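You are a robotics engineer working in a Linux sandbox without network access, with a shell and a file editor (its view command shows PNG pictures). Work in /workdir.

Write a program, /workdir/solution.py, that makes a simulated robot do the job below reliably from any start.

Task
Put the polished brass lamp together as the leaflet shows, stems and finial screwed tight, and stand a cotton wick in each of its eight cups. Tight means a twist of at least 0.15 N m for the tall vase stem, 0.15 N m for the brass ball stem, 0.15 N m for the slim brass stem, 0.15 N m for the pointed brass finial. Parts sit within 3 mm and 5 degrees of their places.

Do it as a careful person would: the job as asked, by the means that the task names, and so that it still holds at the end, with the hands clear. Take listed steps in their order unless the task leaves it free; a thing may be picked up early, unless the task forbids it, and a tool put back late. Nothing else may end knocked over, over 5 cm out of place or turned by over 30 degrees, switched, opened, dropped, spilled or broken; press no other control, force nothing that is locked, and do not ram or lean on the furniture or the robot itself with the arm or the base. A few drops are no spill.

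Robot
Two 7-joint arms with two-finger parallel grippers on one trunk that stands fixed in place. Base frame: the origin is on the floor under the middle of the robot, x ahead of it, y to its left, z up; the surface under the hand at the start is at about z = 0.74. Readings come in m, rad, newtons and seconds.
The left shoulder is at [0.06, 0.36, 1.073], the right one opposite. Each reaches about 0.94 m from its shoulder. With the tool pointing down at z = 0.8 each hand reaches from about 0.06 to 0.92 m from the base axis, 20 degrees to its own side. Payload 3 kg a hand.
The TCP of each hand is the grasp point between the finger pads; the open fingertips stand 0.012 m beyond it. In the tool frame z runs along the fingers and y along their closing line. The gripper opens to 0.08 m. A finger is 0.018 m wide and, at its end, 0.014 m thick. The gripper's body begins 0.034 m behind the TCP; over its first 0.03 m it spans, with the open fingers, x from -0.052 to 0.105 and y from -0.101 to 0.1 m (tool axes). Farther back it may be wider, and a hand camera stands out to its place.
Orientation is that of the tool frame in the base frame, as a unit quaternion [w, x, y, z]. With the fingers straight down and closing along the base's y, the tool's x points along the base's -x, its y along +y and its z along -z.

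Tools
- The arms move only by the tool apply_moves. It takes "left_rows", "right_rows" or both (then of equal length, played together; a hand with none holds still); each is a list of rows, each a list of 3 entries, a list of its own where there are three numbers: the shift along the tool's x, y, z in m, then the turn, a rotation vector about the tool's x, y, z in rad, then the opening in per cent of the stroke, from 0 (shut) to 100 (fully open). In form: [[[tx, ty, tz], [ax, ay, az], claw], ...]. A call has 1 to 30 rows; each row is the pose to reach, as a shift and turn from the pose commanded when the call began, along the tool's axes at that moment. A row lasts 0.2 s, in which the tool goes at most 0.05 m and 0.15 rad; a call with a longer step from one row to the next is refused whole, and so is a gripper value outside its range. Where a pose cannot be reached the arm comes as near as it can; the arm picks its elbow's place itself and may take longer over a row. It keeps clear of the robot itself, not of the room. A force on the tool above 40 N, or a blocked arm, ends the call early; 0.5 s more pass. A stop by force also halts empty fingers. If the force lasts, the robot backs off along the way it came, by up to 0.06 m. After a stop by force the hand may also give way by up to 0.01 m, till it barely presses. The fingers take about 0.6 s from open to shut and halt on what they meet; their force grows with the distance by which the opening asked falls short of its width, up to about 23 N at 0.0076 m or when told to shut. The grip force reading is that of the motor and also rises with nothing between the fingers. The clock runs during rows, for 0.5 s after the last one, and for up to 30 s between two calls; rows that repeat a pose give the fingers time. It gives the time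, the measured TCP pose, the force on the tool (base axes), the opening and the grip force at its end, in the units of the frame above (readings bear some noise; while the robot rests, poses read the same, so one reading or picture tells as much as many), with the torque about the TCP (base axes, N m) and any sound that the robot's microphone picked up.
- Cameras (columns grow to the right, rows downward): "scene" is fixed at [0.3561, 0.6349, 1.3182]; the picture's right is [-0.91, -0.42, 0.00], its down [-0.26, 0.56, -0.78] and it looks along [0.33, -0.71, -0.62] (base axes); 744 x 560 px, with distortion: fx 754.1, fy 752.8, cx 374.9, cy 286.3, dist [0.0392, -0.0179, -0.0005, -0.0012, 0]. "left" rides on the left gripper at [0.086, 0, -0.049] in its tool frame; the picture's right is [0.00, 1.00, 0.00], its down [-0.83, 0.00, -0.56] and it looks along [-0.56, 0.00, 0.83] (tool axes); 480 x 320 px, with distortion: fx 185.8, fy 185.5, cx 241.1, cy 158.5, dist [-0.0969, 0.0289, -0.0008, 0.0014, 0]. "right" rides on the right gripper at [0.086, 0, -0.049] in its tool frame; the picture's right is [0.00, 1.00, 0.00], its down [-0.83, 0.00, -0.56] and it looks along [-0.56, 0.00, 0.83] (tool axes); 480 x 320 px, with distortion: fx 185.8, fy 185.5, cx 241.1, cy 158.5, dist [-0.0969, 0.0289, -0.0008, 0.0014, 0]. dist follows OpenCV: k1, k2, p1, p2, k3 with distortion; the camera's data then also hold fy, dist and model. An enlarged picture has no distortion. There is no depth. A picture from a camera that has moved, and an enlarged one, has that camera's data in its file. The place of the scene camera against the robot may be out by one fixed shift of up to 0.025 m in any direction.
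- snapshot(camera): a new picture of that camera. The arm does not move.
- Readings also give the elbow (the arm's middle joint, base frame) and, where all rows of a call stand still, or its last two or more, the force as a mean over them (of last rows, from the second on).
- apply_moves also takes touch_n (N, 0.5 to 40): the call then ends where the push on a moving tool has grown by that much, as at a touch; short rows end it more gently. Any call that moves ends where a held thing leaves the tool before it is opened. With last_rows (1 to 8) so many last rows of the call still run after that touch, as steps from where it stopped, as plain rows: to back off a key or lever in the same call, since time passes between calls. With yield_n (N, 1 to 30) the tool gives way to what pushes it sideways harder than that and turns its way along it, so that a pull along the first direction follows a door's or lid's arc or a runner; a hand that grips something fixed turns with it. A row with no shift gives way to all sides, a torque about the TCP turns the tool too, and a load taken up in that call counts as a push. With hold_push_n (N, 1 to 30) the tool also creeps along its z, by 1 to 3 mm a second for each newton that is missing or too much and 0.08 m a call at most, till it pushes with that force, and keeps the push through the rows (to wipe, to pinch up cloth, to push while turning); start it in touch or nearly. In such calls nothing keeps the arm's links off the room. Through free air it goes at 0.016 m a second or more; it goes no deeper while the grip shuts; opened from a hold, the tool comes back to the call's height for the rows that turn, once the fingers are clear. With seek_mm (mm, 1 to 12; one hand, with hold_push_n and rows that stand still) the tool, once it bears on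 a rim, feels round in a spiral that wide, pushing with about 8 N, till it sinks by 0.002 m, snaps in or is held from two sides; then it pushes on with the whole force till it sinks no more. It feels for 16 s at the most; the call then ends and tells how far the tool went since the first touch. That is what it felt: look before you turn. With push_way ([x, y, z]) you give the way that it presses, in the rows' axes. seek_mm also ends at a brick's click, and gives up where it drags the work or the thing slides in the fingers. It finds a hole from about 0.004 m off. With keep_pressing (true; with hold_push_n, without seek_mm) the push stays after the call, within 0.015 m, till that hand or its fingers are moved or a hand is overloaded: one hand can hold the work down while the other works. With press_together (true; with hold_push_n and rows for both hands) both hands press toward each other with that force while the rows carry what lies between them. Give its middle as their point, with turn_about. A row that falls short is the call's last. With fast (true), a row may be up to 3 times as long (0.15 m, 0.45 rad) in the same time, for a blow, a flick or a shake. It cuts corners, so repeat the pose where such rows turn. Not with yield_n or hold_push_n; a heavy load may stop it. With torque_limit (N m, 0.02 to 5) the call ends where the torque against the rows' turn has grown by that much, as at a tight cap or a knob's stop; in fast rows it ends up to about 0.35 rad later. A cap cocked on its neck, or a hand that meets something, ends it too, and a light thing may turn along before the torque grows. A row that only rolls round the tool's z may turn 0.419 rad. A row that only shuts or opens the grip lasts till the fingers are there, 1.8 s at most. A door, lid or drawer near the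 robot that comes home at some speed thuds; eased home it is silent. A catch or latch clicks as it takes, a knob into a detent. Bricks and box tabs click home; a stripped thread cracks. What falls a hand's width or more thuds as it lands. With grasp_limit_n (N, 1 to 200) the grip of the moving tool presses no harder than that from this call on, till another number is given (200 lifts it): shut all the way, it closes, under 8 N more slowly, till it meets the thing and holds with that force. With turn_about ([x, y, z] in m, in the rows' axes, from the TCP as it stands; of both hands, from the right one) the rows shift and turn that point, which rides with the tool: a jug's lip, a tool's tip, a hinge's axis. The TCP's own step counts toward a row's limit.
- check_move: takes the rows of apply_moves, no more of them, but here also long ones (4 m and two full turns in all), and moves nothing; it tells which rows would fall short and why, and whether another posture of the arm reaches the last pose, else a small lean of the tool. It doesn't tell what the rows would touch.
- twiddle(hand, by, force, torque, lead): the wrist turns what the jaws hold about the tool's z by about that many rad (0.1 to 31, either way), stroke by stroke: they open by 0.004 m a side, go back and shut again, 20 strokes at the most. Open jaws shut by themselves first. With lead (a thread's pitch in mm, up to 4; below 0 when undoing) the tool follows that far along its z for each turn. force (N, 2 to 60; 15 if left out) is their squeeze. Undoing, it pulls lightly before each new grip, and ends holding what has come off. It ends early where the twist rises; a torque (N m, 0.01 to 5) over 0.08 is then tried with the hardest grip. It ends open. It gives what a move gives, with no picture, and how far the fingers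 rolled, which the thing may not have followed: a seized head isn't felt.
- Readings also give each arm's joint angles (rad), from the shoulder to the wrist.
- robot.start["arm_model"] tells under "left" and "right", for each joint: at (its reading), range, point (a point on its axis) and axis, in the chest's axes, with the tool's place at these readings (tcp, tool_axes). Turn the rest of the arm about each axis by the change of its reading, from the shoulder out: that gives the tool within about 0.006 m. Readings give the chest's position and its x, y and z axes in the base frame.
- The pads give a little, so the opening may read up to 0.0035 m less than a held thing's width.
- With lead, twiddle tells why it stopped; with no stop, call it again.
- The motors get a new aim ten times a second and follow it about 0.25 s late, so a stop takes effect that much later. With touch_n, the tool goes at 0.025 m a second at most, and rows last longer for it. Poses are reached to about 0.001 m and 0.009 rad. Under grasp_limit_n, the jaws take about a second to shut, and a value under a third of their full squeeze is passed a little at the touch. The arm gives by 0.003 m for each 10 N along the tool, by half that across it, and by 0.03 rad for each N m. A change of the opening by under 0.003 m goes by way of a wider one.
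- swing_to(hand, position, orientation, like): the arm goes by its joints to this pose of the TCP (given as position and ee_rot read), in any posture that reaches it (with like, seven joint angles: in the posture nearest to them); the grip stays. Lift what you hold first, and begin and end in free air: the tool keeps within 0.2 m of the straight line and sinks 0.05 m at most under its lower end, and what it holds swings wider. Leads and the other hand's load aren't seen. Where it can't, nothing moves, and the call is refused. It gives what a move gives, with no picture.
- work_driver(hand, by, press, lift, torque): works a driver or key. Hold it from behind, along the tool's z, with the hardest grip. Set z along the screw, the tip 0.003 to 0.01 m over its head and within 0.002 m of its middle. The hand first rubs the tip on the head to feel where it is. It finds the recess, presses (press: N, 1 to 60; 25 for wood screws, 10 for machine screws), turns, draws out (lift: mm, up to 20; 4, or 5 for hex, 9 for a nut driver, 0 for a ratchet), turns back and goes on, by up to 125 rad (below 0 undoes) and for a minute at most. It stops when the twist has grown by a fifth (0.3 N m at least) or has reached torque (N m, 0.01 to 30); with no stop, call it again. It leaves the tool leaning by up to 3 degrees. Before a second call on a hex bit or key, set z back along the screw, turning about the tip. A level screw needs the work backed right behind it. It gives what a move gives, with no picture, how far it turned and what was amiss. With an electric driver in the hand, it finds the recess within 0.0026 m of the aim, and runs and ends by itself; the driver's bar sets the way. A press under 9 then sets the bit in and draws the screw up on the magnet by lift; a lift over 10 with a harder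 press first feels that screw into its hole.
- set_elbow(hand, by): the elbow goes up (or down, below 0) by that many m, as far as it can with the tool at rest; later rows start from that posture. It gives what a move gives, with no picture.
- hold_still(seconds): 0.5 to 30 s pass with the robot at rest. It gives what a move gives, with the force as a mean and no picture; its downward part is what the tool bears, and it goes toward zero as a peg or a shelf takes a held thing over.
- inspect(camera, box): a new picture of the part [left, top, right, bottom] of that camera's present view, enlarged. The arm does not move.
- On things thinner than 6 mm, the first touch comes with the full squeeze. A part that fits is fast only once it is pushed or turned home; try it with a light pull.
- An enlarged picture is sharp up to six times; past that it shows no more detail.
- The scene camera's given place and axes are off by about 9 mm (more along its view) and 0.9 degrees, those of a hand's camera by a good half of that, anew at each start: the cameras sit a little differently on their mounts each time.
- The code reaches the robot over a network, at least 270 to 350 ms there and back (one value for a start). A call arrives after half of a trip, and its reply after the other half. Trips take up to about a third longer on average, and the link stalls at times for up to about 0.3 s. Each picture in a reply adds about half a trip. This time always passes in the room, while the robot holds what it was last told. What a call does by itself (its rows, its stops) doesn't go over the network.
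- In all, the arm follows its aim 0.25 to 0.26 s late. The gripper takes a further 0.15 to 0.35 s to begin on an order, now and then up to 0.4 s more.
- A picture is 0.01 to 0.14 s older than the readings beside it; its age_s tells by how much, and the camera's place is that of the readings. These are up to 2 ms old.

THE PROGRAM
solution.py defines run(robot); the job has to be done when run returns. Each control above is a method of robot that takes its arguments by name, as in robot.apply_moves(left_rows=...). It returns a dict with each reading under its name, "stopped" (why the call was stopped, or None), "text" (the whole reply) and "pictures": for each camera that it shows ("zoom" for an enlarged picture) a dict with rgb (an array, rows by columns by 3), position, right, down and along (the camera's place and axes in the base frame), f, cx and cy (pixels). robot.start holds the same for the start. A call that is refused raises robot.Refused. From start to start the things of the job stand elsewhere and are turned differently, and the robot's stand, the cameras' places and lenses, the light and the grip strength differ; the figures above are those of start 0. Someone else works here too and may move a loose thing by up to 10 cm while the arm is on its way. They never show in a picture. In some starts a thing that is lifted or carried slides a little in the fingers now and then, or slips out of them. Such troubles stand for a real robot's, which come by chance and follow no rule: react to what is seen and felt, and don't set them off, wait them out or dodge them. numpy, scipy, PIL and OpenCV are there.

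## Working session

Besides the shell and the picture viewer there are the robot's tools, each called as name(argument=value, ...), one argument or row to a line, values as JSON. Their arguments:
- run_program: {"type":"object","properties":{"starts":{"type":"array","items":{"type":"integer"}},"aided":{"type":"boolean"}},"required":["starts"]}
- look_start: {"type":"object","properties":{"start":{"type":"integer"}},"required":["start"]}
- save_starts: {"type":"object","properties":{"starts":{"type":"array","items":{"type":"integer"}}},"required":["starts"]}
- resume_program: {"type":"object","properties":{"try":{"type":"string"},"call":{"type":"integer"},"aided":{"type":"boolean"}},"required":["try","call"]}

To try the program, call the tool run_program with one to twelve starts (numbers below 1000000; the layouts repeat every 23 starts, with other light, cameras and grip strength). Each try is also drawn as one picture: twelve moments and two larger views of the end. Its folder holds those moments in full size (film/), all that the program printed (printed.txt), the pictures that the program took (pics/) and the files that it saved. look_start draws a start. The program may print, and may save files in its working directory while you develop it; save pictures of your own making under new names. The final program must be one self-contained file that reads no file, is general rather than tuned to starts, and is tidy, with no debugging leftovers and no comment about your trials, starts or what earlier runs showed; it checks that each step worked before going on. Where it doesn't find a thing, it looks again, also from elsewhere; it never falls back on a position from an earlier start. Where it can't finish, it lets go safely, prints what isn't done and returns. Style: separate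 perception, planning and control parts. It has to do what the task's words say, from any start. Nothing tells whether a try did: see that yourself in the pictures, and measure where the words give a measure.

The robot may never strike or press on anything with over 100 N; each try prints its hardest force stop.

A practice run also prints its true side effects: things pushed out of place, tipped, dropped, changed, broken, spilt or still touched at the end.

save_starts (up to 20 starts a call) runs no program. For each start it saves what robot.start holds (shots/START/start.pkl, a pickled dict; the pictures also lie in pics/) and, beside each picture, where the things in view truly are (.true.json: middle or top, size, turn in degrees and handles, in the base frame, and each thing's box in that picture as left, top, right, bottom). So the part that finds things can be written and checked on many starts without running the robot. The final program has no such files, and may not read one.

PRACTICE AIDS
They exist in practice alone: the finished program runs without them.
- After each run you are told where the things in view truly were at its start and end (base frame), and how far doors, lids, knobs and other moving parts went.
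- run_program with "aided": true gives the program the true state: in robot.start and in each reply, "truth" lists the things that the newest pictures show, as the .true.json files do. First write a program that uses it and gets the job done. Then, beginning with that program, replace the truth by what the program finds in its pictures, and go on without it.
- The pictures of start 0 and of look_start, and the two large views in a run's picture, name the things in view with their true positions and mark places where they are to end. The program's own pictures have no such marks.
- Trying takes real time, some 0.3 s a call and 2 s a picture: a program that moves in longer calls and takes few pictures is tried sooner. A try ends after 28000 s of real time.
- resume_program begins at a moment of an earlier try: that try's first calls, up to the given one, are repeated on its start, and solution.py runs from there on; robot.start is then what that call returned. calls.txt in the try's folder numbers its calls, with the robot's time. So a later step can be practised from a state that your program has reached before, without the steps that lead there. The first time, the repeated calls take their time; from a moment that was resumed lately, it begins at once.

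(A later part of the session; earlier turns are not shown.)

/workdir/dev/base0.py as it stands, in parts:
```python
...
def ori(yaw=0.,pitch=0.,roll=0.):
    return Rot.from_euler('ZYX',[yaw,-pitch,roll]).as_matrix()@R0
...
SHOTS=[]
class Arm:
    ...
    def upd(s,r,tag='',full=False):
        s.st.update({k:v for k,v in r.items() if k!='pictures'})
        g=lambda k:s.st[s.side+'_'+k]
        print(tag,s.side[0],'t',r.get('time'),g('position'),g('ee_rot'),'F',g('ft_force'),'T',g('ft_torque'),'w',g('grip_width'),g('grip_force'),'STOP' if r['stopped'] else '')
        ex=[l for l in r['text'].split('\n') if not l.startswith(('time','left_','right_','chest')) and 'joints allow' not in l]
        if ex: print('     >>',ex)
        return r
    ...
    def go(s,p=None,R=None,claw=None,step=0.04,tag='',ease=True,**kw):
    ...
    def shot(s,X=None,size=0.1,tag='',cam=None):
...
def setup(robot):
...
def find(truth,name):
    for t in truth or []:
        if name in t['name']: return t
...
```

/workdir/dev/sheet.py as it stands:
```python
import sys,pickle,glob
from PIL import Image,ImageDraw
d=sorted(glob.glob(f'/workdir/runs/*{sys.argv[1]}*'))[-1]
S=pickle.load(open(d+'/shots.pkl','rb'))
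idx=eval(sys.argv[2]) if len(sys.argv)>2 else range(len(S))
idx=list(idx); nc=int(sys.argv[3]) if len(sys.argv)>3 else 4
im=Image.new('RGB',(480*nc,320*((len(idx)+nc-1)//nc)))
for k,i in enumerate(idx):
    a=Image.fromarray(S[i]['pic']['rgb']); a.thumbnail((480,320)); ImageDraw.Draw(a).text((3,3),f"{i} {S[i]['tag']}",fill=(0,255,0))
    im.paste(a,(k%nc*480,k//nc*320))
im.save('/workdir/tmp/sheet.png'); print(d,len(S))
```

```bash
cd /workdir; cat runs/007_start8/printed.txt | cut -c1-330
```

```text
 r t 2.3 [0.4503, -0.3514, 1.0033] [0.001, 0.0, 1.0, 0.0] F [-0.6, -0.4, 0.8] T [0.0, 0.02, 0.0] w 0.08 0.0 
 l t 5.2 [0.519, 0.153, 0.8001] [0.0, 0.0, 1.0, 0.0] F [-0.7, 0.9, -0.9] T [-0.03, -0.02, -0.02] w 0.0802 0.1 
 l t 7.7 [0.5199, 0.1512, 0.7537] [0.0, 0.0, 1.0, 0.0] F [-0.1, -0.5, 0.3] T [-0.02, -0.02, 0.01] w 0.0802 0.0 
  fine l t 8.8 [0.5198, 0.1524, 0.754] [0.0, 0.0, 1.0, 0.0] F [-0.5, 0.9, 0.5] T [0.0, 0.0, 0.02] w 0.0802 0.0 
  fine l t 9.9 [0.5184, 0.1521, 0.7528] [0.0, 0.0, 1.0, 0.0] F [-0.5, -0.6, 0.2] T [0.02, 0.0, -0.01] w 0.0802 0.1 
  fine l t 11.0 [0.5185, 0.1521, 0.753] [0.0, 0.0, 1.0, 0.0] F [-0.2, 0.3, -0.3] T [-0.01, 0.01, 0.0] w 0.0802 0.0 
grip l t 13.0 [0.5185, 0.1521, 0.753] [0.0, 0.0, 1.0, 0.0] F [0.3, 0.3, -0.3] T [-0.09, -0.01, 0.02] w 0.0541 27.6 
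 l t 15.5 [0.5188, 0.152, 0.8488] [0.0, 0.0, 1.0, 0.0] F [0.2, 0.4, -2.4] T [0.02, 0.03, 0.0] w 0.0541 27.8 
 l t 18.3 [0.6452, -0.0414, 0.8487] [0.0, 0.0, 1.0, 0.0] F [0.7, 0.0, -2.0] T [0.01, -0.02, 0.0] w 0.0541 28.0 
 l t 20.6 [0.6456, -0.0416, 0.8329] [0.0, 0.0, 1.0, 0.0] F [0.7, -0.2, -2.1] T [0.0, 0.01, -0.01] w 0.0541 28.2 
  fine l t 21.7 [0.6444, -0.0421, 0.8316] [0.0, 0.0, 1.0, 0.0] F [1.0, 1.0, -1.5] T [0.02, 0.02, 0.05] w 0.0541 27.6 
  fine l t 22.8 [0.6445, -0.042, 0.8315] [0.0, 0.0, 1.0, 0.0] F [-0.6, -0.2, -1.6] T [0.02, -0.02, 0.0] w 0.0541 28.2 
  fine l t 23.9 [0.6462, -0.0417, 0.8323] [0.0, 0.0, 1.0, 0.0] F [1.2, 0.0, -2.3] T [0.01, -0.02, -0.01] w 0.0541 28.1 
 l t 25.3 [0.6464, -0.0419, 0.8283] [0.0, 0.0, 1.0, 0.0] F [0.2, 0.9, -2.2] T [0.02, 0.03, 0.01] w 0.0541 26.9 STOP
     >> ["stopped in row 3 (left hand): the force on the tool changed by as much as was asked; the commanded pose now lies on the row's line, as far along as the tool got"]
   TRUE brass lamp foot [0.645, -0.042, 0.778] yaw 92.0 tilt 0 [0.74, 0.816]
   TRUE brass bell collar [0.648, -0.042, 0.825] yaw 135.0 tilt 11 [0.808, 0.842]
seek l t 29.8 [0.6441, -0.0422, 0.8194] [0.002, 0.0, 1.0, -0.001] F [-0.9, -0.7, -2.2] T [0.02, -0.08, -0.01] w 0.0539 26.7 STOP
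     >> ['the left tool went since the first touch: [-0.0017, -0.0001, -0.0069]', 'stopped in row 3 (left hand): it sank and bears again, or is held from two sides; the commanded pose is now the measured one']
   TRUE brass lamp foot [0.645, -0.042, 0.778] yaw 92.0 tilt 0 [0.74, 0.816]
   TRUE brass bell collar [0.646, -0.042, 0.816] yaw 134.0 tilt 11 [0.799, 0.834]
grip l t 31.8 [0.6442, -0.0423, 0.8196] [0.002, 0.0, 1.0, -0.001] F [0.2, -0.2, 0.8] T [-0.01, -0.02, 0.01] w 0.0799 0.1 
 l t 33.7 [0.647, -0.0416, 0.901] [0.002, 0.0, 1.0, -0.001] F [-0.3, 0.4, 0.9] T [-0.01, 0.01, 0.02] w 0.0799 0.0 
   TRUE brass lamp foot [0.645, -0.042, 0.778] yaw 92.0 tilt 0 [0.74, 0.816]
   TRUE brass bell collar [0.645, -0.043, 0.795] yaw 133.0 tilt 0 [0.785, 0.805]
 l t 38.5 [0.5003, 0.3012, 0.9505] [-0.002, 0.001, 1.0, 0.0] F [0.2, -0.1, -1.0] T [-0.01, 0.0, 0.01] w 0.0799 0.1 
 r t 42.4 [0.3937, -0.0389, 0.872] [0.0, -0.391, 0.92, 0.001] F [0.2, -0.5, -0.3] T [0.0, 0.03, -0.03] w 0.08 0.0 
 r t 45.7 [0.3928, -0.0408, 0.8027] [0.0, -0.39, 0.921, 0.001] F [-0.1, -0.5, 0.2] T [0.01, 0.0, -0.01] w 0.08 0.1 
  fine r t 46.8 [0.3931, -0.0387, 0.8003] [0.0, -0.39, 0.921, 0.001] F [0.6, -0.2, -1.0] T [0.0, -0.02, 0.02] w 0.08 0.0 
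grip r t 48.5 [0.3931, -0.0387, 0.8004] [0.0, -0.39, 0.921, 0.001] F [0.7, -0.4, 0.4] T [0.04, -0.01, -0.03] w 0.031 28.2 
 r t 51.4 [0.3952, -0.0402, 0.9039] [0.0, -0.39, 0.921, 0.001] F [0.4, -0.4, -4.5] T [0.02, 0.01, -0.01] w 0.031 27.5 
 r t 54.8 [0.6447, -0.0435, 0.9029] [0.0, -0.39, 0.921, 0.001] F [0.3, 1.2, -3.7] T [-0.02, 0.0, -0.02] w 0.031 27.4 
 r t 57.2 [0.6456, -0.0427, 0.881] [0.0, -0.39, 0.921, 0.001] F [0.4, -0.5, -4.1] T [0.02, 0.05, -0.05] w 0.031 27.9 
  fine r t 58.3 [0.6441, -0.0414, 0.8802] [0.0, -0.39, 0.921, 0.001] F [0.4, -0.6, -2.2] T [-0.01, 0.01, -0.01] w 0.031 28.0 
  fine r t 59.4 [0.6455, -0.0424, 0.8788] [0.0, -0.39, 0.921, 0.001] F [-0.8, 0.7, -3.0] T [-0.02, 0.01, -0.02] w 0.031 27.4 
  fine r t 60.5 [0.6454, -0.0423, 0.8798] [0.0, -0.39, 0.921, 0.001] F [0.5, 0.3, -5.0] T [0.02, -0.02, 0.02] w 0.031 28.0 
   TRUE brass lamp foot [0.645, -0.042, 0.778] yaw 92.0 tilt 0 [0.74, 0.816]
   TRUE tall vase stem [0.645, -0.042, 0.864] yaw 147.0 tilt 1 [0.819, 0.91]
 r t 63.3 [0.6445, -0.0424, 0.8707] [0.0, -0.39, 0.921, 0.002] F [-0.3, -0.5, -2.9] T [0.06, 0.02, 0.03] w 0.0314 27.9 STOP
     >> ["stopped in row 7 (right hand): the force on the tool changed by as much as was asked; the commanded pose now lies on the row's line, as far along as the tool got"]
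   TRUE brass lamp foot [0.645, -0.042, 0.778] yaw 92.0 tilt 0 [0.74, 0.816]
   TRUE tall vase stem [0.645, -0.042, 0.855] yaw 148.0 tilt 0 [0.81, 0.9]
seek r t 68.9 [0.6448, -0.0422, 0.8707] [0.0, -0.39, 0.921, 0.001] F [0.8, 0.0, -2.1] T [-0.02, 0.02, 0.01] w 0.0314 28.1 STOP
     >> ['the right tool went since the first touch: [0.0003, 0.0001, 0.0]', 'stopped in row 3 (right hand): it sank and bears again, or is held from two sides; the commanded pose is now the measured one']
   TRUE brass lamp foot [0.645, -0.042, 0.778] yaw 92.0 tilt 0 [0.74, 0.816]
   TRUE tall vase stem [0.645, -0.042, 0.855] yaw 148.0 tilt 0 [0.81, 0.9]
twiddle r t 99.8 [0.6445, -0.0427, 0.869] [-0.001, -0.388, 0.922, 0.004] F [0.1, -0.2, -0.7] T [0.04, 0.03, -0.03] w 0.0483 0.0 
     >> ['fingers rolled: 6.283', 'strokes: 4']
   TRUE brass lamp foot [0.645, -0.042, 0.778] yaw 92.0 tilt 0 [0.74, 0.816]
   TRUE brass bell collar [0.645, -0.043, 0.795] yaw 133.0 tilt 0 [0.785, 0.805]
   TRUE tall vase stem [0.645, -0.042, 0.854] yaw 148.0 tilt 0 [0.809, 0.899]
twiddle r t 131.2 [0.6454, -0.0421, 0.8674] [-0.001, -0.387, 0.922, 0.004] F [-0.3, -0.5, -0.6] T [0.01, 0.02, 0.03] w 0.0483 0.0 
     >> ['fingers rolled: 6.283', 'strokes: 4']
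   TRUE brass lamp foot [0.645, -0.042, 0.778] yaw 92.0 tilt 0 [0.74, 0.816]
   TRUE brass bell collar [0.645, -0.043, 0.795] yaw 133.0 tilt 0 [0.785, 0.805]
   TRUE tall vase stem [0.645, -0.042, 0.852] yaw 148.0 tilt 0 [0.807, 0.897]
twiddle r t 171.4 [0.6449, -0.0423, 0.8664] [0.001, -0.647, 0.763, 0.006] F [-0.3, 0.5, 0.1] T [0.02, -0.02, -0.01] w 0.0485 0.2 STOP
     >> ['fingers rolled: 6.545', 'strokes: 5', 'stopped: the twist at the wrist rose to the torque asked for']
   TRUE brass lamp foot [0.645, -0.042, 0.778] yaw 92.0 tilt 0 [0.74, 0.816]
   TRUE brass bell collar [0.645, -0.043, 0.795] yaw 133.0 tilt 0 [0.785, 0.805]
   TRUE tall vase stem [0.645, -0.042, 0.85] yaw 136.0 tilt 0 [0.805, 0.895]
```

```bash
cd /workdir/dev; cat > e3.py <<'EOF'
def run(robot):
    L,R=setup(robot)
    rng=np.random.default_rng(0)
    res={}
    def path(A,pts,Rn=None,**kw):
        a=np.zeros(3)
        r=robot.apply_moves(**{A.side+'_rows':[[list(A.cR.T@(np.array(p)-A.cp)),[0,0,0],100] for p in pts]},**kw)
        A.st.update(r); A.cp=np.array(pts[-1]); return A.p-A.cp
    import io,contextlib
    for A,O,sg in((R,L,-1),(L,R,1)):
      with contextlib.redirect_stdout(io.StringIO()):
        O.go([0.4,-sg*0.45,1.1],ori())
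        for k in range(10):
          P=np.array([rng.uniform(0.55,0.7),rng.uniform(-0.05,0.05),rng.uniform(0.87,1.08)]); Rn=ori(-sg*rng.uniform(0,0.8))
          for m in 'ABCDE':
            A.go(P+[-0.1,sg*0.15,0.04],Rn); A.go(P+[0,0,0.04],Rn)
            dn=[P+[0,0,0.04*(1+np.cos(np.pi*i/10))/2] for i in range(1,11)]
            if m=='A': e=path(A,dn)
            if m=='B': e=path(A,dn+[P]*10)
            if m=='C': e=path(A,dn+[P+0.002*(1-i/12)*np.array([np.cos(i*np.pi/2),np.sin(i*np.pi/2),0]) for i in range(1,13)])
            if m=='D': e=path(A,dn+[P+0.0015*(1-i/12)*(-1)**i*np.array([1,sg*-1,0])*0.7 for i in range(1,13)])
            if m=='E': e=path(A,dn+[P+0.003*(1-i/18)*np.array([np.cos(i*np.pi/3),np.sin(i*np.pi/3),0]) for i in range(1,19)])
            e2=path(A,[P-[0,0,0.001*i] for i in range(1,4)])
            e3=path(A,[P-[0,0,0.003+0.001*i] for i in range(1,4)])
            e4=path(A,[P-[0,0,0.006+0.002*i] for i in range(1,11)])
            res.setdefault((A.side,m),[]).append(np.r_[e,e2,e3,e4]*1000)
    np.set_printoptions(precision=2,suppress=True,linewidth=200)
    for k,v in res.items():
        v=np.array(v); print(k,'mean',v.mean(0)); print('           rms  ',np.sqrt((v**2).mean(0)))
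    pickle.dump(res,open('res.pkl','wb'))
EOF
cat base0.py e3.py > ../solution.py
```

```text
(no output)
```

run_program(
  starts=[8],
)

```text
start 8: the program ran to its end; ended at 1611 s after 602 calls; force stops 0; side effects: none; picture: runs/008_start8/film.png
truly, at the start (base frame, m): brass lamp foot middle [0.645, -0.042, 0.778], turned 92.0 degrees; brass bell collar middle [0.519, 0.152, 0.75], turned 132.0 degrees; flat brass ring middle [0.463, -0.138, 0.747], turned -160.0 degrees; five-cup oil dish middle [0.763, 0.298, 0.754], turned 93.0 degrees; three-cup oil dish middle [0.551, 0.352, 0.754], turned -35.0 degrees; cotton wick middle [0.749, 0.016, 0.757], turned 7.0 degrees; cotton wick middle [0.799, -0.239, 0.757], turned -97.0 degrees; cotton wick middle [0.518, -0.06, 0.757], turned 15.0 degrees; cotton wick middle [0.597, -0.223, 0.757], turned -5.0 degrees; cotton wick middle [0.626, -0.303, 0.757], turned -33.0 degrees; cotton wick middle [0.789, -0.016, 0.757], turned 39.0 degrees; cotton wick middle [0.691, -0.407, 0.757], turned 82.0 degrees; cotton wick middle [0.622, -0.187, 0.757], turned -175.0 degrees; tall vase stem middle [0.393, -0.039, 0.785], turned 147.0 degrees; brass ball stem middle [0.518, -0.343, 0.779], turned 77.0 degrees; slim brass stem middle [0.388, 0.179, 0.79], turned -75.0 degrees
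truly, at the end (base frame, m): brass lamp foot middle [0.645, -0.042, 0.778], turned 92.0 degrees; brass bell collar middle [0.519, 0.152, 0.75], turned 132.0 degrees; flat brass ring middle [0.463, -0.138, 0.747], turned -160.0 degrees; five-cup oil dish middle [0.763, 0.298, 0.754], turned 93.0 degrees; three-cup oil dish middle [0.551, 0.352, 0.754], turned -35.0 degrees; cotton wick middle [0.749, 0.016, 0.757], turned 7.0 degrees; cotton wick middle [0.799, -0.239, 0.757], turned -97.0 degrees; cotton wick middle [0.518, -0.06, 0.757], turned 15.0 degrees; cotton wick middle [0.597, -0.223, 0.757], turned -5.0 degrees; cotton wick middle [0.626, -0.303, 0.757], turned -33.0 degrees; cotton wick middle [0.789, -0.016, 0.757], turned 39.0 degrees; cotton wick middle [0.691, -0.407, 0.757], turned 82.0 degrees; cotton wick middle [0.622, -0.187, 0.757], turned -175.0 degrees; tall vase stem middle [0.393, -0.039, 0.785], turned 147.0 degrees; brass ball stem middle [0.518, -0.343, 0.779], turned 77.0 degrees; slim brass stem middle [0.388, 0.179, 0.79], turned -75.0 degrees
('right', 'A') mean [-0.14 -0.12 -0.11 -0.56  0.17  0.02 -0.52  0.31  0.54 -0.5   0.21  0.03]
           rms   [0.38 0.75 0.44 0.84 0.34 0.63 0.68 0.53 0.81 0.61 0.71 0.73]
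('right', 'B') mean [-0.52 -0.02 -0.12 -0.5   0.16  0.09 -0.54  0.06 -0.02 -0.46 -0.02  0.32]
           rms   [0.74 0.56 0.55 0.65 0.49 0.7  0.8  0.34 0.38 0.69 0.7  0.58]
('right', 'C') mean [-0.57  0.29  0.2  -0.32  0.22  0.19 -0.45 -0.24  0.03 -0.55  0.19  0.36]
           rms   [0.72 0.55 0.69 0.61 0.52 0.61 0.51 0.66 0.34 0.88 0.67 0.5 ]
('right', 'D') mean [-0.32  0.24 -0.17 -0.72  0.16  0.16 -0.57  0.3   0.33 -0.38  0.13 -0.1 ]
           rms   [0.57 0.43 0.45 0.87 0.42 0.5  0.66 0.51 0.64 0.81 0.58 0.52]
('right', 'E') mean [-0.59  0.08 -0.09 -0.52  0.11 -0.22 -0.62  0.05 -0.01 -0.45 -0.    0.08]
           rms   [0.78 0.52 0.54 0.68 0.45 0.36 0.68 0.49 0.59 0.63 0.57 0.54]
('left', 'A') mean [ 0.22 -0.09  0.08  0.29  0.23  0.03  0.21  0.11  0.04  0.19 -0.4   0.04]
           rms   [0.6  0.51 0.56 0.67 0.72 0.4  0.39 0.43 0.51 0.56 0.76 0.63]
('left', 'B') mean [ 0.49 -0.11  0.22  0.73  0.01  0.23  0.45  0.08  0.21  0.08 -0.06  0.06]
           rms   [0.75 0.3  0.48 0.94 0.36 0.51 0.59 0.54 0.45 0.51 0.44 0.49]
('left', 'C') mean [ 0.27 -0.26  0.11  0.26 -0.2   0.21  0.5   0.04  0.42  0.52 -0.45  0.09]
           rms   [0.42 0.43 0.42 0.44 0.42 0.54 0.68 0.43 0.55 0.66 0.66 0.49]
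('left', 'D') mean [ 0.35 -0.06 -0.14  0.33 -0.36 -0.15  0.19 -0.33 -0.23  0.17  0.07 -0.27]
           rms   [0.62 0.45 0.39 0.7  0.66 0.48 0.35 0.76 0.63 0.65 0.34 0.75]
('left', 'E') mean [ 0.37 -0.27  0.12  0.31 -0.12  0.27  0.41 -0.14  0.48  0.44 -0.17 -0.09]
           rms   [0.61 0.58 0.58 0.57 0.54 0.68 0.66 0.72 0.65 0.58 0.59 0.4 ]
```

```bash
cd /workdir; cat runs/008_start8/printed.txt | cut -c1-330
```

```text
('right', 'A') mean [-0.14 -0.12 -0.11 -0.56  0.17  0.02 -0.52  0.31  0.54 -0.5   0.21  0.03]
           rms   [0.38 0.75 0.44 0.84 0.34 0.63 0.68 0.53 0.81 0.61 0.71 0.73]
('right', 'B') mean [-0.52 -0.02 -0.12 -0.5   0.16  0.09 -0.54  0.06 -0.02 -0.46 -0.02  0.32]
           rms   [0.74 0.56 0.55 0.65 0.49 0.7  0.8  0.34 0.38 0.69 0.7  0.58]
('right', 'C') mean [-0.57  0.29  0.2  -0.32  0.22  0.19 -0.45 -0.24  0.03 -0.55  0.19  0.36]
           rms   [0.72 0.55 0.69 0.61 0.52 0.61 0.51 0.66 0.34 0.88 0.67 0.5 ]
('right', 'D') mean [-0.32  0.24 -0.17 -0.72  0.16  0.16 -0.57  0.3   0.33 -0.38  0.13 -0.1 ]
           rms   [0.57 0.43 0.45 0.87 0.42 0.5  0.66 0.51 0.64 0.81 0.58 0.52]
('right', 'E') mean [-0.59  0.08 -0.09 -0.52  0.11 -0.22 -0.62  0.05 -0.01 -0.45 -0.    0.08]
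           rms   [0.78 0.52 0.54 0.68 0.45 0.36 0.68 0.49 0.59 0.63 0.57 0.54]
('left', 'A') mean [ 0.22 -0.09  0.08  0.29  0.23  0.03  0.21  0.11  0.04  0.19 -0.4   0.04]
           rms   [0.6  0.51 0.56 0.67 0.72 0.4  0.39 0.43 0.51 0.56 0.76 0.63]
('left', 'B') mean [ 0.49 -0.11  0.22  0.73  0.01  0.23  0.45  0.08  0.21  0.08 -0.06  0.06]
           rms   [0.75 0.3  0.48 0.94 0.36 0.51 0.59 0.54 0.45 0.51 0.44 0.49]
('left', 'C') mean [ 0.27 -0.26  0.11  0.26 -0.2   0.21  0.5   0.04  0.42  0.52 -0.45  0.09]
           rms   [0.42 0.43 0.42 0.44 0.42 0.54 0.68 0.43 0.55 0.66 0.66 0.49]
('left', 'D') mean [ 0.35 -0.06 -0.14  0.33 -0.36 -0.15  0.19 -0.33 -0.23  0.17  0.07 -0.27]
           rms   [0.62 0.45 0.39 0.7  0.66 0.48 0.35 0.76 0.63 0.65 0.34 0.75]
('left', 'E') mean [ 0.37 -0.27  0.12  0.31 -0.12  0.27  0.41 -0.14  0.48  0.44 -0.17 -0.09]
           rms   [0.61 0.58 0.58 0.57 0.54 0.68 0.66 0.72 0.65 0.58 0.59 0.4 ]
```

```bash
cd /workdir
cd dev; cat > e4.py <<'EOF'
def both(robot,L,R,tl,tr):
    rows={}; n=1; D={}
    for A,(p,Rn) in((L,tl),(R,tr)):
        d=A.cR.T@(np.array(p)-A.cp); a=Rot.from_matrix(A.cR.T@Rn).as_rotvec(); D[A.side]=(d,a)
        n=max(n,int(np.ceil(np.linalg.norm(d)/0.048)),int(np.ceil(np.linalg.norm(a)/0.145)))
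        A.cp,A.cR=np.array(p),Rn
    r=robot.apply_moves(**{k+'_rows':[[list(d*i/n),list(a*i/n),100] for i in range(1,n+1)] for k,(d,a) in D.items()})
    L.upd(r); return r
def run(robot):
    L,R=setup(robot)
    T=robot.start['truth']
    SHOTS.append(dict(tag='start',cam='scene',pic=robot.start['pictures']['scene'],truth=T))
    P=[(0.45,0.40),(0.45,0.28),(0.45,0.15),(0.66,0.15),(0.66,0.28),(0.66,0.40)]
    for i,(x,y) in enumerate(P):
        both(robot,L,R,([x,y,1.08],ori()),([x,-y,1.08],ori()))
        for A in(L,R): A.shot(tag='survey')
        if i in(2,3):
            for t in T:
                c=t['centre']
                if (c[0]>0.66)==(i==3):
                    (L if c[1]>0 else R).shot(c,max(t['size'])*1.2+0.03,tag='zoom '+t['name'])
    for A,O,sg,nm in((R,L,-1,'ring'),(L,R,1,'three')):
        t=find(T,nm); c=np.array(t['centre'])
        if c[0]>0.7: t=find(T,'collar'); c=np.array(t['centre'])
        if A is L: O.go([0.45,-0.35,1.08],ori())
        for k,(yaw,pitch,z) in enumerate([(1.2*sg,0,0.99),(0,0,0.99),(0,0.4,0.95),(-1.2*sg,0,0.99),(-1.2*sg,0,1.08)]):
            A.go([c[0]-0.1*pitch,c[1],z],ori(yaw,pitch),ease=False,step=0.048)
            A.shot(c,max(t['size'])*1.2+0.03,tag='cal '+t['name'])
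EOF
cat base0.py e4.py > ../solution.py
```

```text
(no output)
```

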